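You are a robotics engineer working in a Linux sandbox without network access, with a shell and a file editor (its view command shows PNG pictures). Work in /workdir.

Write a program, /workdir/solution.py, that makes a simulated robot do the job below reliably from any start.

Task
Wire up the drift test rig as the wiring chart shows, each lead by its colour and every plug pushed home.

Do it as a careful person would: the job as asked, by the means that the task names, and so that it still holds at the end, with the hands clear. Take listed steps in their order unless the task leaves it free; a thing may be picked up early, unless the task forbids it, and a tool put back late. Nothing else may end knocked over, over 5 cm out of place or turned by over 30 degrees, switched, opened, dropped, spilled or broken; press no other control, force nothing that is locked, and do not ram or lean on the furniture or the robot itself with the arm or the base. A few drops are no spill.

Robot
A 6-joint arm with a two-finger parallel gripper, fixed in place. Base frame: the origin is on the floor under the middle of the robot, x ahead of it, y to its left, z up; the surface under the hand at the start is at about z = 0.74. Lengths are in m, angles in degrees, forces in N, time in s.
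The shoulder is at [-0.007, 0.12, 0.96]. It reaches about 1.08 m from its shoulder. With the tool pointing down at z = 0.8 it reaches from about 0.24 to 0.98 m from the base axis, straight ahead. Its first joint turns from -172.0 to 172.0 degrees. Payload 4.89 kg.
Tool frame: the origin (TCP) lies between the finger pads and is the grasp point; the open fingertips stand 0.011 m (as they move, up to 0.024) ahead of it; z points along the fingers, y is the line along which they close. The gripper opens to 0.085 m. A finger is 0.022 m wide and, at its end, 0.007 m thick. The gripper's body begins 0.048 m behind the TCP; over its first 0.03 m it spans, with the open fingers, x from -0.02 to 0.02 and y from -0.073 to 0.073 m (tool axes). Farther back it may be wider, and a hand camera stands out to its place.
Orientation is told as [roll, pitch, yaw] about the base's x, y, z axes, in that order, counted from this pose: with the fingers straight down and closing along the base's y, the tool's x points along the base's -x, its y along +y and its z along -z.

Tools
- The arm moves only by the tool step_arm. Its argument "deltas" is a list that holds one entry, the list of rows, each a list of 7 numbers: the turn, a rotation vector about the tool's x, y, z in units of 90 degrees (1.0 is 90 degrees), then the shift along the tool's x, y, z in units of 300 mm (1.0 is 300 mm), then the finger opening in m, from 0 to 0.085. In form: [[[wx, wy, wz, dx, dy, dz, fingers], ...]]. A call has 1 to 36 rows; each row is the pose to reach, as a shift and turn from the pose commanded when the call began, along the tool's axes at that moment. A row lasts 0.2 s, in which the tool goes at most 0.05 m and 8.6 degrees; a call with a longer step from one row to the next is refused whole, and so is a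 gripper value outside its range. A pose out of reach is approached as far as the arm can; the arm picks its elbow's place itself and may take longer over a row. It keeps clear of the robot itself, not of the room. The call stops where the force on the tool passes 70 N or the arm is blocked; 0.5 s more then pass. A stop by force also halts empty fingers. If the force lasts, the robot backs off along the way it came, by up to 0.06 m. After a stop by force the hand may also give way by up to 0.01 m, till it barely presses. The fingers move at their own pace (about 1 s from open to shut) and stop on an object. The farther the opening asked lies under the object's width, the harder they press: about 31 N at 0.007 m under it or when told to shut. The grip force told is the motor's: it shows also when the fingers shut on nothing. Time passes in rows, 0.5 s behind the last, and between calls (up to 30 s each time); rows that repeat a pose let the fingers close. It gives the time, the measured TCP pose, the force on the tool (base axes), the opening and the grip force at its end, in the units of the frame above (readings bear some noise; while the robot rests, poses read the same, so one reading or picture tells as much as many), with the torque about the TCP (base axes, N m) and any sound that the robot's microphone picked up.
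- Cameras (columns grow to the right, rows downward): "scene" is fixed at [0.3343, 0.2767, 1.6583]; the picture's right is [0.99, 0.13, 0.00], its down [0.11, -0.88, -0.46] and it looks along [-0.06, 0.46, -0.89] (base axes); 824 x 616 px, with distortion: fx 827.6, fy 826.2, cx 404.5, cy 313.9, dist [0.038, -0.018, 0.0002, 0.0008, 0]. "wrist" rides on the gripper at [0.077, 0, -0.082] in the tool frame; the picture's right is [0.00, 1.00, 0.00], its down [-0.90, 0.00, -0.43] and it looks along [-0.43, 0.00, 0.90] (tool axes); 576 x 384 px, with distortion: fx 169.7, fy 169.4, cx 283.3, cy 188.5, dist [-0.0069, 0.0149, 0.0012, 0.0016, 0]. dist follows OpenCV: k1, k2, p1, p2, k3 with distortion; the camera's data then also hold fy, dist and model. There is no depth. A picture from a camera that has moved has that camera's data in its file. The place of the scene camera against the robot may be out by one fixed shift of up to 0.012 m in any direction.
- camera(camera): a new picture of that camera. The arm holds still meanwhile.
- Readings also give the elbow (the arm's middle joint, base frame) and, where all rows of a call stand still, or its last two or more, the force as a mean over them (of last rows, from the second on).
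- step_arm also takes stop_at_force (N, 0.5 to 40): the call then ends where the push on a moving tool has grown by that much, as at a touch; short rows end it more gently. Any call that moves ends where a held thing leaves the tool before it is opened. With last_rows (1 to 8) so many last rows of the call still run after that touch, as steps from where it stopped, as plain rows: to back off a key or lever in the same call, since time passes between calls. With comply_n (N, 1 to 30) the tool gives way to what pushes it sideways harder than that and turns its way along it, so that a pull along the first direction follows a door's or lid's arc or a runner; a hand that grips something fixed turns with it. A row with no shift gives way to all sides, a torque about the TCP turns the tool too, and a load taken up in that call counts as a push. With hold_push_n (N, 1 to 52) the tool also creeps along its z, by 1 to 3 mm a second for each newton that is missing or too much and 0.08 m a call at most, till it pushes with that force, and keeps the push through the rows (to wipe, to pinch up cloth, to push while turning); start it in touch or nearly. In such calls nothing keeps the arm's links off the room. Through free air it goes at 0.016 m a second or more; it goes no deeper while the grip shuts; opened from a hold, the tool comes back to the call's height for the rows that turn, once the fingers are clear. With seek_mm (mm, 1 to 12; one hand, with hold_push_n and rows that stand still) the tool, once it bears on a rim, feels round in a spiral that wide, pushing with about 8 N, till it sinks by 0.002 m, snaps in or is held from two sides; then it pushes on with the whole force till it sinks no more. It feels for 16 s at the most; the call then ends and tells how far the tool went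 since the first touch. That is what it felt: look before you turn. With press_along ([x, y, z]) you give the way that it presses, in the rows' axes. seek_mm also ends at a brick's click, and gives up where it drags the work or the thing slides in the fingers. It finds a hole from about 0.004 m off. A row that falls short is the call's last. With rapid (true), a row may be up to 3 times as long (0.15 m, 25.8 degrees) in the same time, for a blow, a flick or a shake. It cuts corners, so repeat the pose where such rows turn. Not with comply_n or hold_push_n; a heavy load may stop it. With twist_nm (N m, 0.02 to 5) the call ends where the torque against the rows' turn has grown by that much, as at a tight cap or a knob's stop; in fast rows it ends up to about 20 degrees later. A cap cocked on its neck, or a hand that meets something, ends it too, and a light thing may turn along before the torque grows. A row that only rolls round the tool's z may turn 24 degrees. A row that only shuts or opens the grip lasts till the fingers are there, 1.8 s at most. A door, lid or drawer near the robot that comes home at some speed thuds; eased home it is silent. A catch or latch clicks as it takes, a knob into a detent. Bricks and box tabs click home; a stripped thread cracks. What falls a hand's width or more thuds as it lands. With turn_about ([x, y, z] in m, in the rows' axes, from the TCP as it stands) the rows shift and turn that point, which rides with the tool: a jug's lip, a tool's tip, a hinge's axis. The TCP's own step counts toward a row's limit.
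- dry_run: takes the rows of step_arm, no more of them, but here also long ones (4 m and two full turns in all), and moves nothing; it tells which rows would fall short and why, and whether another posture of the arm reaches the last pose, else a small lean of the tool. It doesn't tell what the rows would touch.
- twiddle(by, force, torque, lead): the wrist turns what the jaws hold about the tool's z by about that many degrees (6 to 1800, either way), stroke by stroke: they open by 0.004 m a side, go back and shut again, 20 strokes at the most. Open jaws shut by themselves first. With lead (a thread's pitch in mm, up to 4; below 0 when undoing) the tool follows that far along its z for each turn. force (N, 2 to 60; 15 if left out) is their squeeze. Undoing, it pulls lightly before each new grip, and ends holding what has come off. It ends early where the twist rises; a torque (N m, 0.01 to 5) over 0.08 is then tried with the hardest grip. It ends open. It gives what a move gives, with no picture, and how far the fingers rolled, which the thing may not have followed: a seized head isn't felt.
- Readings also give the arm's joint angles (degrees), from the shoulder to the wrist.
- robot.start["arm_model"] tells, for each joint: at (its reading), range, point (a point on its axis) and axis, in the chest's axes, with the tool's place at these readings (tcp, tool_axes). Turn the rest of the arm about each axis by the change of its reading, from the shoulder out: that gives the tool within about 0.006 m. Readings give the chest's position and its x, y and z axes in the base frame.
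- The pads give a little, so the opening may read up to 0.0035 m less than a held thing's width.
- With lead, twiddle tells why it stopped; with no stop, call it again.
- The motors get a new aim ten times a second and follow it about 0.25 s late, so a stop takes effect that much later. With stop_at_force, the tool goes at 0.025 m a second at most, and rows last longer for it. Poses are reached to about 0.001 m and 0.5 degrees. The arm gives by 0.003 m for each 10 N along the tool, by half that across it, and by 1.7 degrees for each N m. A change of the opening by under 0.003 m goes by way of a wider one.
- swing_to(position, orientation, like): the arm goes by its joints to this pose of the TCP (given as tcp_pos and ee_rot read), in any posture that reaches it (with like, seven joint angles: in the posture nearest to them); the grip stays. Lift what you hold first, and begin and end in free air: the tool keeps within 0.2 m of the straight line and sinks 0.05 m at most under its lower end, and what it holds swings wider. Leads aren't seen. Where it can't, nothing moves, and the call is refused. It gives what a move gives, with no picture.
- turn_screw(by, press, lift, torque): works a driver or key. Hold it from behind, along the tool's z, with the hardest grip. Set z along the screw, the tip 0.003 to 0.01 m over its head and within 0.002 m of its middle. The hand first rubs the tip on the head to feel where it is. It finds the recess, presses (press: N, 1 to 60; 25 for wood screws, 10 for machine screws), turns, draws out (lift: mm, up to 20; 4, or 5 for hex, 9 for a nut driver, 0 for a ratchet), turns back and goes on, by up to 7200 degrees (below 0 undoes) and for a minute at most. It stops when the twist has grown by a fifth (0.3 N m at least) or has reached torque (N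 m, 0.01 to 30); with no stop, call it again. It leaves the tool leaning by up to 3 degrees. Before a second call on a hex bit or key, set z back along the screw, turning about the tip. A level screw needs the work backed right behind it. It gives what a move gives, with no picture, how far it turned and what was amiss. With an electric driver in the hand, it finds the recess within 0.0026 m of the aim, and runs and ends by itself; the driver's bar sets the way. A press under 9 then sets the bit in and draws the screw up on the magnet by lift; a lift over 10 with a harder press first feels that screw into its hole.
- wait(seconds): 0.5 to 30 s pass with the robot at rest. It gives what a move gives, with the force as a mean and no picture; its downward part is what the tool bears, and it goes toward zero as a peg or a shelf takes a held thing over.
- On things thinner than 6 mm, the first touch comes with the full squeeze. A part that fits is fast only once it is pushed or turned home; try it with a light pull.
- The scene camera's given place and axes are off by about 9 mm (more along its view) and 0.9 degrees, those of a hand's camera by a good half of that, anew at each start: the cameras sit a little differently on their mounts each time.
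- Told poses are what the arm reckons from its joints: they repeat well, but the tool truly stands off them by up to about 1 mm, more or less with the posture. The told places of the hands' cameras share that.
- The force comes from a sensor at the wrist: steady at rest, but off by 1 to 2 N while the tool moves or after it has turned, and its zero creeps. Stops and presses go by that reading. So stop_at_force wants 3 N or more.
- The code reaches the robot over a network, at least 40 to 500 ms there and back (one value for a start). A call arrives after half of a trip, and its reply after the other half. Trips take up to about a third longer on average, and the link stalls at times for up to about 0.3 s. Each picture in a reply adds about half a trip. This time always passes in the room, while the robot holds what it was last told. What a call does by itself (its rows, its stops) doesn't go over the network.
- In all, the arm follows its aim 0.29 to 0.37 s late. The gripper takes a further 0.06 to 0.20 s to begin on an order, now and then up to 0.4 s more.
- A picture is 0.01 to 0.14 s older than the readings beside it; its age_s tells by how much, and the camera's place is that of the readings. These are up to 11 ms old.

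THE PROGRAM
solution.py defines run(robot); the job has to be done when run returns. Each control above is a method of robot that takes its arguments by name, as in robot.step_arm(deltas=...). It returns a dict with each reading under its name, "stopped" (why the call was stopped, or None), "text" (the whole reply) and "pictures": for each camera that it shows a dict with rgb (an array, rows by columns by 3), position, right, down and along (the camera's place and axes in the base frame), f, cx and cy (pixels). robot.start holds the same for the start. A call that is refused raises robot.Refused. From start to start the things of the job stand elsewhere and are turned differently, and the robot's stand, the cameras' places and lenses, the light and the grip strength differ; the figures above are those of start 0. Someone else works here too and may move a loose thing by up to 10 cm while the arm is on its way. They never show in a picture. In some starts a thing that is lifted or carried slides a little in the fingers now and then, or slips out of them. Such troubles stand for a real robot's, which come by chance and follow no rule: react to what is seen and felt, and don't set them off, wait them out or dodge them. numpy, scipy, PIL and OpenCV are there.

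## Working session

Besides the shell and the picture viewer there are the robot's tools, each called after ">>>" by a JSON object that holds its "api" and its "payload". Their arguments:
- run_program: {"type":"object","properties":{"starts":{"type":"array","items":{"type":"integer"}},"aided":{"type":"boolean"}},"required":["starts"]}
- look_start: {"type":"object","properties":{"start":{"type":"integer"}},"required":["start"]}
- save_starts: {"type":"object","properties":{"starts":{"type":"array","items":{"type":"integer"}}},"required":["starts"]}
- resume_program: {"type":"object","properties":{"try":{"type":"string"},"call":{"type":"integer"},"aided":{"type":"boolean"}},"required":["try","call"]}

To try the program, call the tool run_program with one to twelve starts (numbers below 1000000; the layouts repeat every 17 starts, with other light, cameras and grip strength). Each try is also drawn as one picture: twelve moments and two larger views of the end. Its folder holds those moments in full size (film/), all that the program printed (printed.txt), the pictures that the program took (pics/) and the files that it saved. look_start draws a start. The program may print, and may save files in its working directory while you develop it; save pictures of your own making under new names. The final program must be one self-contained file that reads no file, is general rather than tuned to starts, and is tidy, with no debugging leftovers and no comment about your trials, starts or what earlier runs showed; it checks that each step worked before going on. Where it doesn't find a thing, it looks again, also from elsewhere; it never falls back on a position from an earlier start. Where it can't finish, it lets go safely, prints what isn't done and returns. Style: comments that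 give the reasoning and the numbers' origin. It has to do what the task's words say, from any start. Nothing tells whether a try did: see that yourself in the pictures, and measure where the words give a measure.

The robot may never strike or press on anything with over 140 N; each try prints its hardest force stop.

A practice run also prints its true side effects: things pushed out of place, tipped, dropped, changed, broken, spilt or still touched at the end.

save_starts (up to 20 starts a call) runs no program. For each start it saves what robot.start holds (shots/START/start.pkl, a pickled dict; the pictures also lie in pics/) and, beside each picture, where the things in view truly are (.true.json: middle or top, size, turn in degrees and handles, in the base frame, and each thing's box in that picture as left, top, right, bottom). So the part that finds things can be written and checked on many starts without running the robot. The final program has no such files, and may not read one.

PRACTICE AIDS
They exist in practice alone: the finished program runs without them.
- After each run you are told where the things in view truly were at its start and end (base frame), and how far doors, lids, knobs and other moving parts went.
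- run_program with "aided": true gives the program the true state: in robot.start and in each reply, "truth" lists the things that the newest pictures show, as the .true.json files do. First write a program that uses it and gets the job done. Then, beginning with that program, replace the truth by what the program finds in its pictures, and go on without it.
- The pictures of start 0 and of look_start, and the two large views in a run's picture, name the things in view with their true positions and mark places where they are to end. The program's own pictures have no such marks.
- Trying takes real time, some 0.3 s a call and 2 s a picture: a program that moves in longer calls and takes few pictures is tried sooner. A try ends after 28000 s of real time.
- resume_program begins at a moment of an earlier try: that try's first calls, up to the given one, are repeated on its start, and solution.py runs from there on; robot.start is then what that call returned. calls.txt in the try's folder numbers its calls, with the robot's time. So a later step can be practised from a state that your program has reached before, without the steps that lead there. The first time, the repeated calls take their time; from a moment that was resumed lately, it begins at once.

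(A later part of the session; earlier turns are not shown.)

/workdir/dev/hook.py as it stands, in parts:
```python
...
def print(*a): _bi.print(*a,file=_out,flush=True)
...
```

>>> {"api": "run_program", "payload": {"starts": [312,313,314,315,316,317,318,319,320,321,322,323]}}

```text
start 312: the program ran to its end; ended at 467 s after 273 calls; force stops 0; side effects: none; picture: runs/027_start312/film.png
truly, at the start (base frame, m): red lead middle [0.296, 0.611, 0.743]; red plug middle [0.325, 0.68, 0.746], turned -40.0 degrees; red plug middle [0.36, 0.65, 0.746], turned -40.0 degrees; yellow lead middle [0.434, 0.413, 0.743]; yellow plug middle [0.424, 0.487, 0.746], turned -10.0 degrees; yellow plug middle [0.469, 0.479, 0.746], turned -10.0 degrees; blue lead middle [0.204, 0.65, 0.743]; blue plug middle [0.229, 0.72, 0.746], turned -38.0 degrees; blue plug middle [0.265, 0.692, 0.746], turned -38.0 degrees; black lead middle [0.353, 0.52, 0.743]; black plug middle [0.359, 0.592, 0.746], turned -23.0 degrees; black plug middle [0.401, 0.574, 0.746], turned -23.0 degrees; blue mailer left inner wall middle [0.571, 0.428, 0.741], turned to -0.0 degrees (shut 90.0, open 0.0); blue mailer left wall top middle [0.598, 0.401, 0.741], turned to -0.0 degrees (shut 90.0, open 0.0); blue mailer left front ear middle [0.576, 0.301, 0.741], turned to -0.0 degrees (shut 90.0, open 0.0); blue mailer left outer wall middle [0.625, 0.373, 0.741], turned to -0.0 degrees (shut 90.0, open 0.0)
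truly, at the end (base frame, m): red lead middle [0.376, 0.771, 0.864]; red plug middle [0.403, 0.736, 0.796], turned 136.0 degrees; red plug middle [0.341, 0.797, 0.796], turned 135.0 degrees; yellow lead middle [0.401, 0.744, 0.865]; yellow plug middle [0.428, 0.71, 0.796], turned 135.0 degrees; yellow plug middle [0.367, 0.772, 0.796], turned 135.0 degrees; blue lead middle [0.49, 0.657, 0.863]; blue plug middle [0.518, 0.62, 0.796], turned 135.0 degrees; blue plug middle [0.454, 0.685, 0.796], turned 135.0 degrees; black lead middle [0.523, 0.622, 0.862]; black plug middle [0.56, 0.579, 0.798], turned 135.0 degrees; black plug middle [0.479, 0.659, 0.798], turned 135.0 degrees; blue mailer left inner wall middle [0.571, 0.428, 0.741], turned to -0.0 degrees (shut 90.0, open 0.0); blue mailer left wall top middle [0.598, 0.401, 0.741], turned to -0.0 degrees (shut 90.0, open 0.0); blue mailer left outer wall middle [0.625, 0.373, 0.741], turned to -0.0 degrees (shut 90.0, open 0.0); blue mailer left front ear middle [0.576, 0.301, 0.741], turned to -0.0 degrees (shut 90.0, open 0.0)
truly, parts that move: blue mailer left inner wall turns from 90 (shut) to 0 (open) degrees: -0 at the start, -0 to -0 on the way, -0 at the end; blue mailer left wall top turns from 90 (shut) to 0 (open) degrees: -0 at the start, -0 to -0 on the way, -0 at the end; blue mailer left front ear turns from 90 (shut) to 0 (open) degrees: -0 at the start, -0 to -0 on the way, -0 at the end; blue mailer left outer wall turns from 90 (shut) to 0 (open) degrees: -0 at the start, -0 to -0 on the way, -0 at the end; blue mailer left back ear turns from 90 (shut) to 0 (open) degrees: 0 at the start, 0 to 0 on the way, 0 at the end; door lever turns from 0 (shut) to 40 (open) degrees: -0 at the start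, -0 to -0 on the way, -0 at the end
chart: red joins stick jig X and logger 1
chart: yellow joins stick jig Y and logger 2
chart: blue joins logger 3 and trigger jig OUT
chart: black joins logger 5 V and power supply 5 V
the blue plug is home in trigger jig OUT
the blue plug is home in logger 3
the red plug is home in logger 1
the red plug is home in stick jig X
the yellow plug is home in logger 2
the yellow plug is home in stick jig Y
the black plug is home in power supply 5 V
the black plug is home in logger 5 V
done: all eight plugs are home, as the chart shows

start 313: the program ran to its end; ended at 462 s after 272 calls; force stops 0; side effects: none; picture: runs/027_start313/film.png
truly, at the start (base frame, m): red lead middle [0.392, 0.568, 0.743]; red plug middle [0.433, 0.63, 0.746], turned -51.0 degrees; red plug middle [0.462, 0.594, 0.746], turned -51.0 degrees; yellow lead middle [0.548, 0.41, 0.743]; yellow plug middle [0.568, 0.482, 0.746], turned -34.0 degrees; yellow plug middle [0.606, 0.457, 0.746], turned -34.0 degrees; blue lead middle [0.329, 0.634, 0.743]; blue plug middle [0.364, 0.699, 0.746], turned -47.0 degrees; blue plug middle [0.396, 0.666, 0.746], turned -46.0 degrees; black lead middle [0.448, 0.497, 0.743]; black plug middle [0.484, 0.561, 0.746], turned -48.0 degrees; black plug middle [0.515, 0.526, 0.746], turned -48.0 degrees; door lever middle [0.012, 0.679, 1.021], turned to -0.0 degrees (shut 0.0, open 40.0); blue mailer left inner wall middle [0.677, 0.392, 0.741], turned to -0.0 degrees (shut 90.0, open 0.0)
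truly, at the end (base frame, m): red lead middle [0.482, 0.735, 0.864]; red plug middle [0.509, 0.7, 0.796], turned 135.0 degrees; red plug middle [0.448, 0.762, 0.796], turned 135.0 degrees; yellow lead middle [0.507, 0.709, 0.865]; yellow plug middle [0.535, 0.675, 0.796], turned 135.0 degrees; yellow plug middle [0.473, 0.736, 0.796], turned 134.0 degrees; blue lead middle [0.597, 0.622, 0.863]; blue plug middle [0.624, 0.585, 0.796], turned 136.0 degrees; blue plug middle [0.56, 0.649, 0.796], turned 135.0 degrees; black lead middle [0.629, 0.587, 0.862]; black plug middle [0.666, 0.543, 0.798], turned 135.0 degrees; black plug middle [0.586, 0.624, 0.798], turned 135.0 degrees; blue mailer left inner wall middle [0.677, 0.392, 0.741], turned to -0.0 degrees (shut 90.0, open 0.0); blue mailer left wall top middle [0.704, 0.366, 0.741], turned to -0.0 degrees (shut 90.0, open 0.0); blue mailer left outer wall middle [0.731, 0.338, 0.741], turned to -0.0 degrees (shut 90.0, open 0.0); wiring chart middle [0.66, 0.845, 0.873], turned -47.0 degrees
truly, parts that move: door lever turns from 0 (shut) to 40 (open) degrees: -0 at the start, -0 to -0 on the way, -0 at the end; blue mailer left inner wall turns from 90 (shut) to 0 (open) degrees: -0 at the start, -0 to -0 on the way, -0 at the end; blue mailer left wall top turns from 90 (shut) to 0 (open) degrees: -0 at the start, -0 to -0 on the way, -0 at the end; blue mailer left outer wall turns from 90 (shut) to 0 (open) degrees: -0 at the start, -0 to -0 on the way, -0 at the end; blue mailer left back ear turns from 90 (shut) to 0 (open) degrees: 0 at the start, 0 to 0 on the way, 0 at the end; blue mailer left front ear turns from 90 (shut) to 0 (open) degrees: -0 at the start, -0 to -0 on the way, -0 at the end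; blue mailer left lid wing turns from 90 (shut) to 0 (open) degrees: 0 at the start, 0 to 0 on the way, 0 at the end; blue mailer back wall turns from 90 (shut) to 0 (open) degrees: -0 at the start, -0 to -0 on the way, -0 at the end
chart: red joins stick jig X and logger 1
chart: yellow joins stick jig Y and logger 2
chart: blue joins logger 3 and trigger jig OUT
chart: black joins logger 5 V and power supply 5 V
the red plug is home in logger 1
the red plug is home in stick jig X
the yellow plug is home in logger 2
the yellow plug is home in stick jig Y
the blue plug is home in trigger jig OUT
the blue plug is home in logger 3
the black plug is home in logger 5 V
the black plug is home in power supply 5 V
done: all eight plugs are home, as the chart shows

start 314: the program ran to its end; ended at 655 s after 348 calls; force stops 0; side effects: none; picture: runs/027_start314/film.png
truly, at the start (base frame, m): red lead middle [0.312, 0.617, 0.743]; red plug middle [0.343, 0.685, 0.746], turned -42.0 degrees; red plug middle [0.377, 0.654, 0.746], turned -42.0 degrees; yellow lead middle [0.427, 0.466, 0.743]; yellow plug middle [0.45, 0.537, 0.746], turned -36.0 degrees; yellow plug middle [0.487, 0.511, 0.746], turned -36.0 degrees; blue lead middle [0.229, 0.738, 0.743]; blue plug middle [0.284, 0.788, 0.746], turned -66.0 degrees; blue plug middle [0.303, 0.746, 0.746], turned -66.0 degrees; black lead middle [0.356, 0.56, 0.743]; black plug middle [0.398, 0.619, 0.746], turned -54.0 degrees; black plug middle [0.425, 0.581, 0.746], turned -54.0 degrees; door lever middle [-0.059, 0.75, 1.021], turned to -0.0 degrees (shut 0.0, open 40.0)
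truly, at the end (base frame, m): red lead middle [0.407, 0.803, 0.864]; red plug middle [0.439, 0.771, 0.796], turned 134.0 degrees; red plug middle [0.377, 0.832, 0.796], turned 135.0 degrees; yellow lead middle [0.438, 0.78, 0.864]; yellow plug middle [0.464, 0.745, 0.796], turned 135.0 degrees; yellow plug middle [0.402, 0.807, 0.796], turned 135.0 degrees; blue lead middle [0.526, 0.692, 0.863]; blue plug middle [0.554, 0.656, 0.796], turned 135.0 degrees; blue plug middle [0.489, 0.72, 0.796], turned 135.0 degrees; black lead middle [0.559, 0.658, 0.862]; black plug middle [0.596, 0.614, 0.798], turned 135.0 degrees; black plug middle [0.515, 0.695, 0.798], turned 135.0 degrees; blue mailer left inner wall middle [0.606, 0.463, 0.741], turned to -0.0 degrees (shut 90.0, open 0.0); blue mailer left wall top middle [0.633, 0.436, 0.741], turned to -0.0 degrees (shut 90.0, open 0.0); blue mailer left outer wall middle [0.66, 0.409, 0.741], turned to -0.0 degrees (shut 90.0, open 0.0); wiring chart middle [0.593, 0.909, 0.873], turned -48.0 degrees
truly, parts that move: door lever turns from 0 (shut) to 40 (open) degrees: -0 at the start, -0 to -0 on the way, -0 at the end; blue mailer left inner wall turns from 90 (shut) to 0 (open) degrees: -0 at the start, -0 to -0 on the way, -0 at the end; blue mailer left wall top turns from 90 (shut) to 0 (open) degrees: -0 at the start, -0 to -0 on the way, -0 at the end; blue mailer left outer wall turns from 90 (shut) to 0 (open) degrees: -0 at the start, -0 to -0 on the way, -0 at the end; blue mailer left back ear turns from 90 (shut) to 0 (open) degrees: 0 at the start, 0 to 0 on the way, 0 at the end; blue mailer left lid wing turns from 90 (shut) to 0 (open) degrees: 0 at the start, 0 to 0 on the way, 0 at the end; blue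 mailer left front ear turns from 90 (shut) to 0 (open) degrees: -0 at the start, -0 to -0 on the way, -0 at the end; blue mailer lid turns from 90 (shut) to 0 (open) degrees: -0 at the start, -0 to -0 on the way, -0 at the end
chart: red joins stick jig X and logger 1
chart: yellow joins stick jig Y and logger 2
chart: blue joins logger 3 and trigger jig OUT
chart: black joins logger 5 V and power supply 5 V
trying again: the red plug does not snap into logger 1
the yellow plug is home in stick jig Y
the yellow plug is home in logger 2
the blue plug is home in logger 3
trying again: the blue plug has left the fingers
the blue plug is home in trigger jig OUT
the red plug is home in stick jig X
the red plug is home in logger 1
the black plug is home in power supply 5 V
the black plug is home in logger 5 V
done: all eight plugs are home, as the chart shows

start 315: the program ran to its end; ended at 534 s after 279 calls; force stops 0; side effects: none; picture: runs/027_start315/film.png
truly, at the start (base frame, m): red lead middle [0.32, 0.611, 0.743]; red plug middle [0.358, 0.675, 0.746], turned -48.0 degrees; red plug middle [0.389, 0.641, 0.746], turned -48.0 degrees; yellow lead middle [0.373, 0.429, 0.742]; yellow plug middle [0.405, 0.497, 0.746], turned -43.0 degrees; yellow plug middle [0.439, 0.466, 0.746], turned -43.0 degrees; blue lead middle [0.208, 0.674, 0.743]; blue plug middle [0.258, 0.729, 0.746], turned -60.0 degrees; blue plug middle [0.281, 0.689, 0.746], turned -60.0 degrees; black lead middle [0.406, 0.531, 0.743]; black plug middle [0.44, 0.588, 0.746], turned -38.0 degrees; black plug middle [0.476, 0.56, 0.746], turned -38.0 degrees; door lever middle [-0.094, 0.715, 1.021], turned to -0.0 degrees (shut 0.0, open 40.0)
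truly, at the end (base frame, m): red lead middle [0.376, 0.77, 0.864]; red plug middle [0.403, 0.735, 0.796], turned 136.0 degrees; red plug middle [0.342, 0.797, 0.796], turned 136.0 degrees; yellow lead middle [0.401, 0.743, 0.865]; yellow plug middle [0.429, 0.71, 0.796], turned 134.0 degrees; yellow plug middle [0.367, 0.771, 0.796], turned 135.0 degrees; blue lead middle [0.49, 0.656, 0.863]; blue plug middle [0.518, 0.62, 0.796], turned 135.0 degrees; blue plug middle [0.454, 0.684, 0.796], turned 135.0 degrees; black lead middle [0.526, 0.617, 0.86]; black plug middle [0.56, 0.578, 0.798], turned 135.0 degrees; black plug middle [0.479, 0.659, 0.798], turned 135.0 degrees; blue mailer left inner wall middle [0.571, 0.428, 0.741], turned to -0.0 degrees (shut 90.0, open 0.0); blue mailer left wall top middle [0.598, 0.401, 0.741], turned to -0.0 degrees (shut 90.0, open 0.0); blue mailer left outer wall middle [0.625, 0.373, 0.741], turned to -0.0 degrees (shut 90.0, open 0.0); wiring chart middle [0.557, 0.878, 0.873], turned -43.0 degrees
truly, parts that move: door lever turns from 0 (shut) to 40 (open) degrees: -0 at the start, -0 to -0 on the way, -0 at the end; blue mailer left inner wall turns from 90 (shut) to 0 (open) degrees: -0 at the start, -0 to -0 on the way, -0 at the end; blue mailer left wall top turns from 90 (shut) to 0 (open) degrees: -0 at the start, -0 to -0 on the way, -0 at the end; blue mailer left outer wall turns from 90 (shut) to 0 (open) degrees: -0 at the start, -0 to -0 on the way, -0 at the end; blue mailer left lid wing turns from 90 (shut) to 0 (open) degrees: 0 at the start, 0 to 0 on the way, 0 at the end; blue mailer left front ear turns from 90 (shut) to 0 (open) degrees: -0 at the start, -0 to -0 on the way, -0 at the end;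 blue mailer left back ear turns from 90 (shut) to 0 (open) degrees: 0 at the start, 0 to 0 on the way, 0 at the end; blue mailer lid turns from 90 (shut) to 0 (open) degrees: -0 at the start, -0 to -0 on the way, -0 at the end
chart: red joins stick jig X and logger 1
chart: yellow joins stick jig Y and logger 2
chart: blue joins logger 3 and trigger jig OUT
chart: black joins logger 5 V and power supply 5 V
the red plug is home in logger 1
the red plug is home in stick jig X
the blue plug is home in trigger jig OUT
the blue plug is home in logger 3
the yellow plug is home in stick jig Y
the yellow plug is home in logger 2
the black plug is home in logger 5 V
the black plug is home in power supply 5 V
done: all eight plugs are home, as the chart shows

start 316: the program ran to its end; ended at 458 s after 278 calls; force stops 0; side effects: none; picture: runs/027_start316/film.png
truly, at the start (base frame, m): red lead middle [0.311, 0.583, 0.743]; red plug middle [0.334, 0.654, 0.746], turned -36.0 degrees; red plug middle [0.372, 0.627, 0.746], turned -36.0 degrees; yellow lead middle [0.403, 0.43, 0.743]; yellow plug middle [0.416, 0.503, 0.746], turned -27.0 degrees; yellow plug middle [0.457, 0.482, 0.746], turned -27.0 degrees; blue lead middle [0.213, 0.698, 0.743]; blue plug middle [0.241, 0.767, 0.746], turned -40.0 degrees; blue plug middle [0.276, 0.738, 0.746], turned -39.0 degrees; black lead middle [0.373, 0.544, 0.743]; black plug middle [0.408, 0.608, 0.746], turned -47.0 degrees; black plug middle [0.439, 0.575, 0.746], turned -47.0 degrees; blue mailer left front ear middle [0.576, 0.301, 0.741], turned to -0.0 degrees (shut 90.0, open 0.0); blue mailer front wall middle [0.651, 0.224, 0.741], turned to 0.0 degrees (shut 90.0, open 0.0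); blue mailer left wall top middle [0.598, 0.401, 0.741], turned to -0.0 degrees (shut 90.0, open 0.0); blue mailer left inner wall middle [0.571, 0.428, 0.741], turned to -0.0 degrees (shut 90.0, open 0.0)
truly, at the end (base frame, m): red lead middle [0.374, 0.769, 0.864]; red plug middle [0.403, 0.736, 0.796], turned 135.0 degrees; red plug middle [0.341, 0.797, 0.796], turned 134.0 degrees; yellow lead middle [0.402, 0.744, 0.864]; yellow plug middle [0.428, 0.71, 0.796], turned 136.0 degrees; yellow plug middle [0.367, 0.771, 0.796], turned 135.0 degrees; blue lead middle [0.49, 0.656, 0.864]; blue plug middle [0.518, 0.62, 0.796], turned 135.0 degrees; blue plug middle [0.454, 0.684, 0.796], turned 135.0 degrees; black lead middle [0.523, 0.621, 0.862]; black plug middle [0.56, 0.578, 0.798], turned 135.0 degrees; black plug middle [0.479, 0.659, 0.798], turned 136.0 degrees; blue mailer left inner wall middle [0.571, 0.428, 0.741], turned to -0.0 degrees (shut 90.0, open 0.0); blue mailer left wall top middle [0.598, 0.401, 0.741], turned to -0.0 degrees (shut 90.0, open 0.0); blue mailer left outer wall middle [0.625, 0.373, 0.741], turned to -0.0 degrees (shut 90.0, open 0.0); blue mailer left front ear middle [0.576, 0.301, 0.741], turned to -0.0 degrees (shut 90.0, open 0.0)
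truly, parts that move: blue mailer left front ear turns from 90 (shut) to 0 (open) degrees: -0 at the start, -0 to -0 on the way, -0 at the end; blue mailer front wall turns from 90 (shut) to 0 (open) degrees: 0 at the start, 0 to 0 on the way, 0 at the end; blue mailer left wall top turns from 90 (shut) to 0 (open) degrees: -0 at the start, -0 to -0 on the way, -0 at the end; blue mailer left inner wall turns from 90 (shut) to 0 (open) degrees: -0 at the start, -0 to -0 on the way, -0 at the end; blue mailer left outer wall turns from 90 (shut) to 0 (open) degrees: -0 at the start, -0 to -0 on the way, -0 at the end; blue mailer left back ear turns from 90 (shut) to 0 (open) degrees: 0 at the start, 0 to 0 on the way, 0 at the end; door lever turns from 0 (shut) to 40 (open) degrees: -0 at the start, -0 to -0 on the way, -0 at the end; blue mailer left lid wing turns from 90 (shut) to 0 (open) degrees: 0 at the start, 0 to 0 on the way, 0 at the end
chart: red joins stick jig X and logger 1
chart: yellow joins stick jig Y and logger 2
chart: blue joins logger 3 and trigger jig OUT
chart: black joins logger 5 V and power supply 5 V
the yellow plug is home in stick jig Y
the yellow plug is home in logger 2
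the blue plug is home in trigger jig OUT
the blue plug is home in logger 3
the red plug is home in logger 1
the red plug is home in stick jig X
the black plug is home in power supply 5 V
the black plug is home in logger 5 V
done: all eight plugs are home, as the chart shows

start 317: the program ran to its end; ended at 523 s after 271 calls; force stops 0; side effects: none; picture: runs/027_start317/film.png
truly, at the start (base frame, m): red lead middle [0.415, 0.553, 0.743]; red plug middle [0.445, 0.621, 0.746], turned -42.0 degrees; red plug middle [0.479, 0.591, 0.746], turned -42.0 degrees; yellow lead middle [0.48, 0.425, 0.743]; yellow plug middle [0.536, 0.475, 0.746], turned -66.0 degrees; yellow plug middle [0.554, 0.433, 0.746], turned -66.0 degrees; blue lead middle [0.288, 0.64, 0.743]; blue plug middle [0.341, 0.693, 0.746], turned -62.0 degrees; blue plug middle [0.362, 0.652, 0.746], turned -62.0 degrees; black lead middle [0.509, 0.488, 0.743]; black plug middle [0.538, 0.545, 0.746], turned -31.0 degrees; black plug middle [0.578, 0.521, 0.746], turned -31.0 degrees; door lever middle [0.012, 0.679, 1.021], turned to -0.0 degrees (shut 0.0, open 40.0); blue mailer left inner wall middle [0.677, 0.392, 0.741], turned to -0.0 degrees (shut 90.0, open 0.0)
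truly, at the end (base frame, m): red lead middle [0.482, 0.734, 0.864]; red plug middle [0.509, 0.7, 0.796], turned 135.0 degrees; red plug middle [0.448, 0.762, 0.796], turned 135.0 degrees; yellow lead middle [0.508, 0.71, 0.864]; yellow plug middle [0.534, 0.675, 0.796], turned 136.0 degrees; yellow plug middle [0.473, 0.736, 0.796], turned 135.0 degrees; blue lead middle [0.597, 0.621, 0.863]; blue plug middle [0.624, 0.585, 0.796], turned 136.0 degrees; blue plug middle [0.56, 0.649, 0.796], turned 136.0 degrees; black lead middle [0.634, 0.58, 0.859]; black plug middle [0.666, 0.543, 0.798], turned 135.0 degrees; black plug middle [0.586, 0.624, 0.798], turned 135.0 degrees; blue mailer left inner wall middle [0.677, 0.392, 0.741], turned to -0.0 degrees (shut 90.0, open 0.0); blue mailer left wall top middle [0.704, 0.366, 0.741], turned to -0.0 degrees (shut 90.0, open 0.0); blue mailer left outer wall middle [0.731, 0.338, 0.741], turned to -0.0 degrees (shut 90.0, open 0.0); wiring chart middle [0.679, 0.826, 0.873], turned -48.0 degrees
truly, parts that move: door lever turns from 0 (shut) to 40 (open) degrees: -0 at the start, -0 to -0 on the way, -0 at the end; blue mailer left inner wall turns from 90 (shut) to 0 (open) degrees: -0 at the start, -0 to -0 on the way, -0 at the end; blue mailer left wall top turns from 90 (shut) to 0 (open) degrees: -0 at the start, -0 to -0 on the way, -0 at the end; blue mailer left outer wall turns from 90 (shut) to 0 (open) degrees: -0 at the start, -0 to -0 on the way, -0 at the end; blue mailer left front ear turns from 90 (shut) to 0 (open) degrees: -0 at the start, -0 to -0 on the way, -0 at the end; blue mailer left lid wing turns from 90 (shut) to 0 (open) degrees: 0 at the start, 0 to 0 on the way, 0 at the end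; blue mailer left back ear turns from 90 (shut) to 0 (open) degrees: 0 at the start, 0 to 0 on the way, 0 at the end; blue mailer lid turns from 90 (shut) to 0 (open) degrees: -0 at the start, -0 to -0 on the way, -0 at the end
chart: red joins stick jig X and logger 1
chart: yellow joins stick jig Y and logger 2
chart: blue joins logger 3 and trigger jig OUT
chart: black joins logger 5 V and power supply 5 V
the yellow plug is home in logger 2
the yellow plug is home in stick jig Y
the blue plug is home in trigger jig OUT
the blue plug is home in logger 3
the red plug is home in stick jig X
the red plug is home in logger 1
the black plug is home in logger 5 V
the black plug is home in power supply 5 V
done: all eight plugs are home, as the chart shows

start 318: the program ran to its end; ended at 583 s after 275 calls; force stops 0; side effects: none; picture: runs/027_start318/film.png
truly, at the start (base frame, m): red lead middle [0.466, 0.596, 0.743]; red plug middle [0.487, 0.668, 0.746], turned -35.0 degrees; red plug middle [0.525, 0.641, 0.746], turned -35.0 degrees; yellow lead middle [0.55, 0.433, 0.743]; yellow plug middle [0.584, 0.499, 0.746], turned -45.0 degrees; yellow plug middle [0.616, 0.467, 0.746], turned -45.0 degrees; blue lead middle [0.341, 0.72, 0.743]; blue plug middle [0.393, 0.774, 0.746], turned -62.0 degrees; blue plug middle [0.414, 0.733, 0.746], turned -62.0 degrees; black lead middle [0.526, 0.533, 0.743]; black plug middle [0.548, 0.602, 0.746], turned -36.0 degrees; black plug middle [0.585, 0.575, 0.746], turned -36.0 degrees
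truly, at the end (base frame, m): red lead middle [0.518, 0.77, 0.864]; red plug middle [0.544, 0.736, 0.796], turned 134.0 degrees; red plug middle [0.483, 0.797, 0.796], turned 135.0 degrees; yellow lead middle [0.542, 0.743, 0.865]; yellow plug middle [0.57, 0.71, 0.796], turned 134.0 degrees; yellow plug middle [0.508, 0.772, 0.796], turned 136.0 degrees; blue lead middle [0.632, 0.657, 0.863]; blue plug middle [0.66, 0.62, 0.796], turned 134.0 degrees; blue plug middle [0.595, 0.685, 0.796], turned 135.0 degrees; black lead middle [0.664, 0.622, 0.862]; black plug middle [0.701, 0.579, 0.798], turned 135.0 degrees; black plug middle [0.621, 0.659, 0.798], turned 136.0 degrees; blue mailer left inner wall middle [0.712, 0.428, 0.741], turned to -0.0 degrees (shut 90.0, open 0.0); blue mailer left wall top middle [0.739, 0.401, 0.741], turned to -0.0 degrees (shut 90.0, open 0.0); blue mailer left outer wall middle [0.766, 0.374, 0.741], turned to -0.0 degrees (shut 90.0, open 0.0); wiring chart middle [0.717, 0.854, 0.873], turned -45.0 degrees
truly, parts that move: blue mailer left inner wall turns from 90 (shut) to 0 (open) degrees: -0 at the start, -0 to -0 on the way, -0 at the end; blue mailer left wall top turns from 90 (shut) to 0 (open) degrees: -0 at the start, -0 to -0 on the way, -0 at the end; blue mailer left outer wall turns from 90 (shut) to 0 (open) degrees: -0 at the start, -0 to -0 on the way, -0 at the end; door lever turns from 0 (shut) to 40 (open) degrees: -0 at the start, -0 to -0 on the way, -0 at the end; blue mailer left front ear turns from 90 (shut) to 0 (open) degrees: -0 at the start, -0 to -0 on the way, -0 at the end; blue mailer left back ear turns from 90 (shut) to 0 (open) degrees: 0 at the start, 0 to 0 on the way, 0 at the end
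chart: red joins stick jig X and logger 1
chart: yellow joins stick jig Y and logger 2
chart: blue joins logger 3 and trigger jig OUT
chart: black joins logger 5 V and power supply 5 V
the red plug is home in stick jig X
the red plug is home in logger 1
the yellow plug is home in stick jig Y
the yellow plug is home in logger 2
the blue plug is home in logger 3
the blue plug is home in trigger jig OUT
the black plug is home in power supply 5 V
the black plug is home in logger 5 V
done: all eight plugs are home, as the chart shows

start 319: the program ran to its end; ended at 532 s after 297 calls; force stops 0; side effects: none; picture: runs/027_start319/film.png
truly, at the start (base frame, m): red lead middle [0.41, 0.511, 0.743]; red plug middle [0.455, 0.57, 0.746], turned -54.0 degrees; red plug middle [0.48, 0.532, 0.746], turned -55.0 degrees; yellow lead middle [0.57, 0.4, 0.743]; yellow plug middle [0.604, 0.467, 0.746], turned -45.0 degrees; yellow plug middle [0.636, 0.434, 0.746], turned -45.0 degrees; blue lead middle [0.395, 0.576, 0.743]; blue plug middle [0.389, 0.65, 0.746], turned -14.0 degrees; blue plug middle [0.434, 0.64, 0.746], turned -13.0 degrees; black lead middle [0.528, 0.441, 0.743]; black plug middle [0.532, 0.513, 0.746], turned -22.0 degrees; black plug middle [0.575, 0.496, 0.746], turned -22.0 degrees; blue mailer left inner wall middle [0.712, 0.357, 0.741], turned to -0.0 degrees (shut 90.0, open 0.0); blue mailer left front ear middle [0.718, 0.231, 0.741], turned to -0.0 degrees (shut 90.0, open 0.0); blue mailer left wall top middle [0.739, 0.33, 0.741], turned to -0.0 degrees (shut 90.0, open 0.0); blue mailer left outer wall middle [0.766, 0.303, 0.741], turned to -0.0 degrees (shut 90.0, open 0.0)
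truly, at the end (base frame, m): red lead middle [0.518, 0.7, 0.864]; red plug middle [0.544, 0.665, 0.796], turned 135.0 degrees; red plug middle [0.483, 0.726, 0.796], turned 135.0 degrees; yellow lead middle [0.542, 0.673, 0.865]; yellow plug middle [0.57, 0.64, 0.796], turned 134.0 degrees; yellow plug middle [0.508, 0.701, 0.796], turned 135.0 degrees; blue lead middle [0.632, 0.587, 0.863]; blue plug middle [0.66, 0.55, 0.796], turned 135.0 degrees; blue plug middle [0.595, 0.614, 0.796], turned 135.0 degrees; black lead middle [0.664, 0.553, 0.862]; black plug middle [0.702, 0.508, 0.798], turned 135.0 degrees; black plug middle [0.62, 0.588, 0.798], turned 136.0 degrees; blue mailer left inner wall middle [0.712, 0.357, 0.741], turned to -0.0 degrees (shut 90.0, open 0.0); blue mailer left wall top middle [0.739, 0.33, 0.741], turned to -0.0 degrees (shut 90.0, open 0.0); blue mailer left outer wall middle [0.766, 0.303, 0.741], turned to -0.0 degrees (shut 90.0, open 0.0); wiring chart middle [0.704, 0.805, 0.873], turned -41.0 degrees
truly, parts that move: blue mailer left inner wall turns from 90 (shut) to 0 (open) degrees: -0 at the start, -0 to -0 on the way, -0 at the end; blue mailer left front ear turns from 90 (shut) to 0 (open) degrees: -0 at the start, -0 to -0 on the way, -0 at the end; blue mailer left wall top turns from 90 (shut) to 0 (open) degrees: -0 at the start, -0 to -0 on the way, -0 at the end; blue mailer left outer wall turns from 90 (shut) to 0 (open) degrees: -0 at the start, -0 to -0 on the way, -0 at the end; door lever turns from 0 (shut) to 40 (open) degrees: -0 at the start, -0 to -0 on the way, -0 at the end; blue mailer left lid wing turns from 90 (shut) to 0 (open) degrees: 0 at the start, 0 to 0 on the way, 0 at the end; blue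 mailer left back ear turns from 90 (shut) to 0 (open) degrees: 0 at the start, 0 to 0 on the way, 0 at the end; blue mailer lid turns from 90 (shut) to 0 (open) degrees: -0 at the start, -0 to -0 on the way, -0 at the end
chart: red joins stick jig X and logger 1
chart: yellow joins stick jig Y and logger 2
chart: blue joins logger 3 and trigger jig OUT
chart: black joins logger 5 V and power supply 5 V
the red plug is home in logger 1
the red plug is home in stick jig X
the yellow plug is home in stick jig Y
the yellow plug is home in logger 2
the blue plug is home in trigger jig OUT
the blue plug is home in logger 3
the black plug is home in power supply 5 V
the black plug is home in logger 5 V
done: all eight plugs are home, as the chart shows

start 320: the program ran to its end; ended at 477 s after 274 calls; force stops 0; side effects: none; picture: runs/027_start320/film.png
truly, at the start (base frame, m): red lead middle [0.425, 0.567, 0.743]; red plug middle [0.464, 0.63, 0.746], turned -50.0 degrees; red plug middle [0.494, 0.595, 0.746], turned -50.0 degrees; yellow lead middle [0.543, 0.476, 0.743]; yellow plug middle [0.595, 0.53, 0.746], turned -62.0 degrees; yellow plug middle [0.616, 0.489, 0.746], turned -62.0 degrees; blue lead middle [0.346, 0.605, 0.743]; blue plug middle [0.385, 0.668, 0.746], turned -50.0 degrees; blue plug middle [0.415, 0.633, 0.746], turned -50.0 degrees; black lead middle [0.491, 0.515, 0.743]; black plug middle [0.527, 0.579, 0.746], turned -48.0 degrees; black plug middle [0.558, 0.544, 0.746], turned -48.0 degrees; blue mailer left front ear middle [0.718, 0.301, 0.741], turned to -0.0 degrees (shut 90.0, open 0.0); blue mailer left inner wall middle [0.712, 0.428, 0.741], turned to -0.0 degrees (shut 90.0, open 0.0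); blue mailer left wall top middle [0.739, 0.401, 0.741], turned to -0.0 degrees (shut 90.0, open 0.0); blue mailer front wall middle [0.793, 0.224, 0.741], turned to 0.0 degrees (shut 90.0, open 0.0)
truly, at the end (base frame, m): red lead middle [0.518, 0.771, 0.864]; red plug middle [0.544, 0.735, 0.796], turned 136.0 degrees; red plug middle [0.483, 0.797, 0.796], turned 136.0 degrees; yellow lead middle [0.542, 0.744, 0.864]; yellow plug middle [0.57, 0.71, 0.796], turned 136.0 degrees; yellow plug middle [0.509, 0.771, 0.796], turned 136.0 degrees; blue lead middle [0.632, 0.656, 0.863]; blue plug middle [0.66, 0.62, 0.796], turned 135.0 degrees; blue plug middle [0.595, 0.684, 0.796], turned 135.0 degrees; black lead middle [0.664, 0.621, 0.862]; black plug middle [0.702, 0.578, 0.798], turned 135.0 degrees; black plug middle [0.621, 0.659, 0.798], turned 135.0 degrees; blue mailer left inner wall middle [0.712, 0.428, 0.741], turned to -0.0 degrees (shut 90.0, open 0.0); blue mailer left wall top middle [0.739, 0.401, 0.741], turned to -0.0 degrees (shut 90.0, open 0.0); blue mailer left outer wall middle [0.767, 0.373, 0.741], turned to -0.0 degrees (shut 90.0, open 0.0); blue mailer left front ear middle [0.718, 0.301, 0.741], turned to -0.0 degrees (shut 90.0, open 0.0)
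truly, parts that move: blue mailer left front ear turns from 90 (shut) to 0 (open) degrees: -0 at the start, -0 to -0 on the way, -0 at the end; blue mailer left inner wall turns from 90 (shut) to 0 (open) degrees: -0 at the start, -0 to -0 on the way, -0 at the end; blue mailer left wall top turns from 90 (shut) to 0 (open) degrees: -0 at the start, -0 to -0 on the way, -0 at the end; blue mailer front wall turns from 90 (shut) to 0 (open) degrees: 0 at the start, 0 to 0 on the way, 0 at the end; blue mailer left outer wall turns from 90 (shut) to 0 (open) degrees: -0 at the start, -0 to -0 on the way, -0 at the end; door lever turns from 0 (shut) to 40 (open) degrees: -0 at the start, -0 to -0 on the way, -0 at the end; blue mailer left back ear turns from 90 (shut) to 0 (open) degrees: 0 at the start, 0 to 0 on the way, 0 at the end
chart: red joins stick jig X and logger 1
chart: yellow joins stick jig Y and logger 2
chart: blue joins logger 3 and trigger jig OUT
chart: black joins logger 5 V and power supply 5 V
the blue plug is home in trigger jig OUT
the blue plug is home in logger 3
the red plug is home in logger 1
the red plug is home in stick jig X
the yellow plug is home in logger 2
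the yellow plug is home in stick jig Y
the black plug is home in logger 5 V
the black plug is home in power supply 5 V
done: all eight plugs are home, as the chart shows

start 321: the program ran to its end; ended at 542 s after 283 calls; force stops 0; side effects: none; picture: runs/027_start321/film.png
truly, at the start (base frame, m): red lead middle [0.367, 0.706, 0.743]; red plug middle [0.419, 0.76, 0.746], turned -62.0 degrees; red plug middle [0.441, 0.719, 0.746], turned -62.0 degrees; yellow lead middle [0.521, 0.53, 0.743]; yellow plug middle [0.534, 0.604, 0.746], turned -27.0 degrees; yellow plug middle [0.574, 0.583, 0.746], turned -27.0 degrees; blue lead middle [0.259, 0.732, 0.743]; blue plug middle [0.312, 0.785, 0.746], turned -63.0 degrees; blue plug middle [0.333, 0.744, 0.746], turned -63.0 degrees; black lead middle [0.456, 0.613, 0.743]; black plug middle [0.481, 0.681, 0.746], turned -39.0 degrees; black plug middle [0.517, 0.652, 0.746], turned -39.0 degrees; blue mailer left front ear middle [0.647, 0.372, 0.741], turned to -0.0 degrees (shut 90.0, open 0.0); blue mailer left inner wall middle [0.641, 0.498, 0.741], turned to -0.0 degrees (shut 90.0, open 0.0); blue mailer left wall top middle [0.668, 0.472, 0.741], turned to -0.0 degrees (shut 90.0, open 0.0); blue mailer left outer wall middle [0.696, 0.444, 0.741], turned to -0.0 degrees (shut 90.0, open 0.0)
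truly, at the end (base frame, m): red lead middle [0.447, 0.842, 0.864]; red plug middle [0.474, 0.806, 0.796], turned 136.0 degrees; red plug middle [0.412, 0.868, 0.796], turned 135.0 degrees; yellow lead middle [0.472, 0.815, 0.864]; yellow plug middle [0.499, 0.781, 0.796], turned 135.0 degrees; yellow plug middle [0.438, 0.842, 0.796], turned 135.0 degrees; blue lead middle [0.561, 0.728, 0.864]; blue plug middle [0.589, 0.691, 0.796], turned 135.0 degrees; blue plug middle [0.525, 0.755, 0.796], turned 136.0 degrees; black lead middle [0.594, 0.692, 0.862]; black plug middle [0.631, 0.649, 0.798], turned 135.0 degrees; black plug middle [0.55, 0.73, 0.798], turned 135.0 degrees; blue mailer left inner wall middle [0.641, 0.498, 0.741], turned to -0.0 degrees (shut 90.0, open 0.0); blue mailer left wall top middle [0.668, 0.472, 0.741], turned to -0.0 degrees (shut 90.0, open 0.0); wiring chart middle [0.619, 0.936, 0.873], turned -46.0 degrees; blue mailer left outer wall middle [0.696, 0.444, 0.741], turned to -0.0 degrees (shut 90.0, open 0.0)
truly, parts that move: blue mailer left front ear turns from 90 (shut) to 0 (open) degrees: -0 at the start, -0 to -0 on the way, -0 at the end; blue mailer left inner wall turns from 90 (shut) to 0 (open) degrees: -0 at the start, -0 to -0 on the way, -0 at the end; blue mailer left wall top turns from 90 (shut) to 0 (open) degrees: -0 at the start, -0 to -0 on the way, -0 at the end; blue mailer left outer wall turns from 90 (shut) to 0 (open) degrees: -0 at the start, -0 to -0 on the way, -0 at the end; blue mailer left back ear turns from 90 (shut) to 0 (open) degrees: 0 at the start, 0 to 0 on the way, 0 at the end; blue mailer left lid wing turns from 90 (shut) to 0 (open) degrees: 0 at the start, 0 to 0 on the way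, 0 at the end; blue mailer lid turns from 90 (shut) to 0 (open) degrees: -0 at the start, -0 to -0 on the way, -0 at the end; blue mailer tuck flap turns from 90 (shut) to 0 (open) degrees: -0 at the start, -0 to -0 on the way, -0 at the end
chart: red joins stick jig X and logger 1
chart: yellow joins stick jig Y and logger 2
chart: blue joins logger 3 and trigger jig OUT
chart: black joins logger 5 V and power supply 5 V
the red plug is home in logger 1
the red plug is home in stick jig X
the yellow plug is home in logger 2
the yellow plug is home in stick jig Y
the blue plug is home in trigger jig OUT
the blue plug is home in logger 3
the black plug is home in logger 5 V
the black plug is home in power supply 5 V
done: all eight plugs are home, as the chart shows

start 322: the program ran to its end; ended at 628 s after 356 calls; force stops 0; side effects: none; picture: runs/027_start322/film.png
truly, at the start (base frame, m): red lead middle [0.379, 0.53, 0.743]; red plug middle [0.409, 0.598, 0.746], turned -41.0 degrees; red plug middle [0.443, 0.568, 0.746], turned -41.0 degrees; yellow lead middle [0.519, 0.406, 0.743]; yellow plug middle [0.544, 0.476, 0.746], turned -38.0 degrees; yellow plug middle [0.581, 0.448, 0.746], turned -38.0 degrees; blue lead middle [0.275, 0.643, 0.743]; blue plug middle [0.306, 0.711, 0.746], turned -42.0 degrees; blue plug middle [0.34, 0.68, 0.746], turned -42.0 degrees; black lead middle [0.402, 0.447, 0.743]; black plug middle [0.447, 0.504, 0.746], turned -57.0 degrees; black plug middle [0.472, 0.466, 0.746], turned -57.0 degrees; blue mailer left front ear middle [0.647, 0.231, 0.741], turned to -0.0 degrees (shut 90.0, open 0.0); blue mailer front wall middle [0.722, 0.154, 0.741], turned to 0.0 degrees (shut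 90.0, open 0.0); blue mailer left outer wall middle [0.696, 0.303, 0.741], turned to -0.0 degrees (shut 90.0, open 0.0); blue mailer left wall top middle [0.668, 0.33, 0.741], turned to -0.0 degrees (shut 90.0, open 0.0)
truly, at the end (base frame, m): red lead middle [0.444, 0.696, 0.864]; red plug middle [0.474, 0.665, 0.796], turned 135.0 degrees; red plug middle [0.412, 0.726, 0.796], turned 135.0 degrees; yellow lead middle [0.468, 0.67, 0.865]; yellow plug middle [0.499, 0.64, 0.796], turned 134.0 degrees; yellow plug middle [0.438, 0.701, 0.796], turned 135.0 degrees; blue lead middle [0.561, 0.586, 0.864]; blue plug middle [0.589, 0.55, 0.796], turned 136.0 degrees; blue plug middle [0.525, 0.614, 0.796], turned 136.0 degrees; black lead middle [0.593, 0.551, 0.862]; black plug middle [0.631, 0.508, 0.798], turned 136.0 degrees; black plug middle [0.55, 0.588, 0.798], turned 135.0 degrees; blue mailer left inner wall middle [0.641, 0.357, 0.741], turned to -0.0 degrees (shut 90.0, open 0.0); blue mailer left wall top middle [0.668, 0.33, 0.741], turned to -0.0 degrees (shut 90.0, open 0.0); blue mailer left outer wall middle [0.696, 0.303, 0.741], turned to -0.0 degrees (shut 90.0, open 0.0); blue mailer left front ear middle [0.647, 0.231, 0.741], turned to -0.0 degrees (shut 90.0, open 0.0)
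truly, parts that move: blue mailer left front ear turns from 90 (shut) to 0 (open) degrees: -0 at the start, -0 to -0 on the way, -0 at the end; blue mailer front wall turns from 90 (shut) to 0 (open) degrees: 0 at the start, 0 to 0 on the way, 0 at the end; blue mailer left outer wall turns from 90 (shut) to 0 (open) degrees: -0 at the start, -0 to -0 on the way, -0 at the end; blue mailer left wall top turns from 90 (shut) to 0 (open) degrees: -0 at the start, -0 to -0 on the way, -0 at the end; blue mailer left inner wall turns from 90 (shut) to 0 (open) degrees: -0 at the start, -0 to -0 on the way, -0 at the end; door lever turns from 0 (shut) to 40 (open) degrees: -0 at the start, -0 to -0 on the way, -0 at the end; blue mailer left back ear turns from 90 (shut) to 0 (open) degrees: 0 at the start, 0 to 0 on the way, 0 at the end
chart: red joins stick jig X and logger 1
chart: yellow joins stick jig Y and logger 2
chart: blue joins logger 3 and trigger jig OUT
chart: black joins logger 5 V and power supply 5 V
trying again: the yellow plug does not snap into logger 2
the blue plug is home in trigger jig OUT
the blue plug is home in logger 3
the black plug is home in power supply 5 V
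the black plug is home in logger 5 V
the yellow plug is home in stick jig Y
the yellow plug is home in logger 2
the red plug is home in logger 1
the red plug is home in stick jig X
done: all eight plugs are home, as the chart shows

start 323: the program ran to its end; ended at 473 s after 291 calls; force stops 0; side effects: none; picture: runs/027_start323/film.png
truly, at the start (base frame, m): red lead middle [0.238, 0.657, 0.744]; red plug middle [0.282, 0.717, 0.747], turned -56.0 degrees; red plug middle [0.314, 0.672, 0.746], turned -61.0 degrees; yellow lead middle [0.391, 0.519, 0.743]; yellow plug middle [0.433, 0.581, 0.746], turned -52.0 degrees; yellow plug middle [0.461, 0.545, 0.746], turned -52.0 degrees; blue lead middle [0.217, 0.703, 0.745]; blue plug middle [0.227, 0.779, 0.746], turned -24.0 degrees; blue plug middle [0.267, 0.756, 0.746], turned -24.0 degrees; black lead middle [0.288, 0.577, 0.743]; black plug middle [0.333, 0.634, 0.746], turned -57.0 degrees; black plug middle [0.358, 0.596, 0.746], turned -57.0 degrees; blue mailer left inner wall middle [0.535, 0.463, 0.741], turned to -0.0 degrees (shut 90.0, open 0.0); blue mailer left wall top middle [0.562, 0.436, 0.741], turned to -0.0 degrees (shut 90.0, open 0.0); blue mailer left outer wall middle [0.59, 0.409, 0.741], turned to -0.0 degrees (shut 90.0, open 0.0); blue mailer left front ear middle [0.541, 0.337, 0.741], turned to -0.0 degrees (shut 90.0, open 0.0)
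truly, at the end (base frame, m): red lead middle [0.34, 0.805, 0.864]; red plug middle [0.368, 0.771, 0.796], turned 135.0 degrees; red plug middle [0.306, 0.832, 0.796], turned 134.0 degrees; yellow lead middle [0.366, 0.78, 0.864]; yellow plug middle [0.393, 0.745, 0.796], turned 136.0 degrees; yellow plug middle [0.331, 0.807, 0.796], turned 135.0 degrees; blue lead middle [0.453, 0.691, 0.864]; blue plug middle [0.483, 0.656, 0.796], turned 135.0 degrees; blue plug middle [0.418, 0.72, 0.796], turned 136.0 degrees; black lead middle [0.489, 0.658, 0.861]; black plug middle [0.524, 0.614, 0.798], turned 136.0 degrees; black plug middle [0.444, 0.694, 0.798], turned 135.0 degrees; blue mailer left inner wall middle [0.535, 0.463, 0.741], turned to -0.0 degrees (shut 90.0, open 0.0); blue mailer left wall top middle [0.562, 0.436, 0.741], turned to -0.0 degrees (shut 90.0, open 0.0); blue mailer left outer wall middle [0.59, 0.409, 0.741], turned to -0.0 degrees (shut 90.0, open 0.0); wiring chart middle [0.534, 0.906, 0.873], turned -43.0 degrees
truly, parts that move: blue mailer left inner wall turns from 90 (shut) to 0 (open) degrees: -0 at the start, -0 to -0 on the way, -0 at the end; blue mailer left wall top turns from 90 (shut) to 0 (open) degrees: -0 at the start, -0 to -0 on the way, -0 at the end; blue mailer left outer wall turns from 90 (shut) to 0 (open) degrees: -0 at the start, -0 to -0 on the way, -0 at the end; blue mailer left front ear turns from 90 (shut) to 0 (open) degrees: -0 at the start, -0 to -0 on the way, -0 at the end; door lever turns from 0 (shut) to 40 (open) degrees: -0 at the start, -0 to -0 on the way, -0 at the end; blue mailer left back ear turns from 90 (shut) to 0 (open) degrees: 0 at the start, 0 to 0 on the way, 0 at the end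; blue mailer left lid wing turns from 90 (shut) to 0 (open) degrees: 0 at the start, 0 to 0 on the way, 0 at the end; blue mailer lid turns from 90 (shut) to 0 (open) degrees: -0 at the start, -0 to -0 on the way, -0 at the end
chart: red joins stick jig X and logger 1
chart: yellow joins stick jig Y and logger 2
chart: blue joins logger 3 and trigger jig OUT
chart: black joins logger 5 V and power supply 5 V
the yellow plug is home in logger 2
trying again: the yellow plug has left the fingers
the yellow plug is home in stick jig Y
the black plug is home in logger 5 V
the black plug is home in power supply 5 V
the blue plug is home in trigger jig OUT
the blue plug is home in logger 3
the red plug is home in logger 1
the red plug is home in stick jig X
done: all eight plugs are home, as the chart shows
```

```bash
cd /workdir && md5sum solution.py dev/final_b.py && wc -l solution.py && python -c "import ast;ast.parse(open('solution.py').read());print('ok')" && grep -nE "DEBUG|open\(|truth|imwrite|pickle" solution.py; ls runs | tail -14; ls runs/027_start323
```

```text
39e46d017dbf2c4987e8b513ecf93600  solution.py
39e46d017dbf2c4987e8b513ecf93600  dev/final_b.py
1339 solution.py
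ok
026_start310
026_start311
027_start312
027_start313
027_start314
027_start315
027_start316
027_start317
027_start318
027_start319
027_start320
027_start321
027_start322
027_start323
calls.txt
film
film.png
pics
printed.txt
solution.py
```

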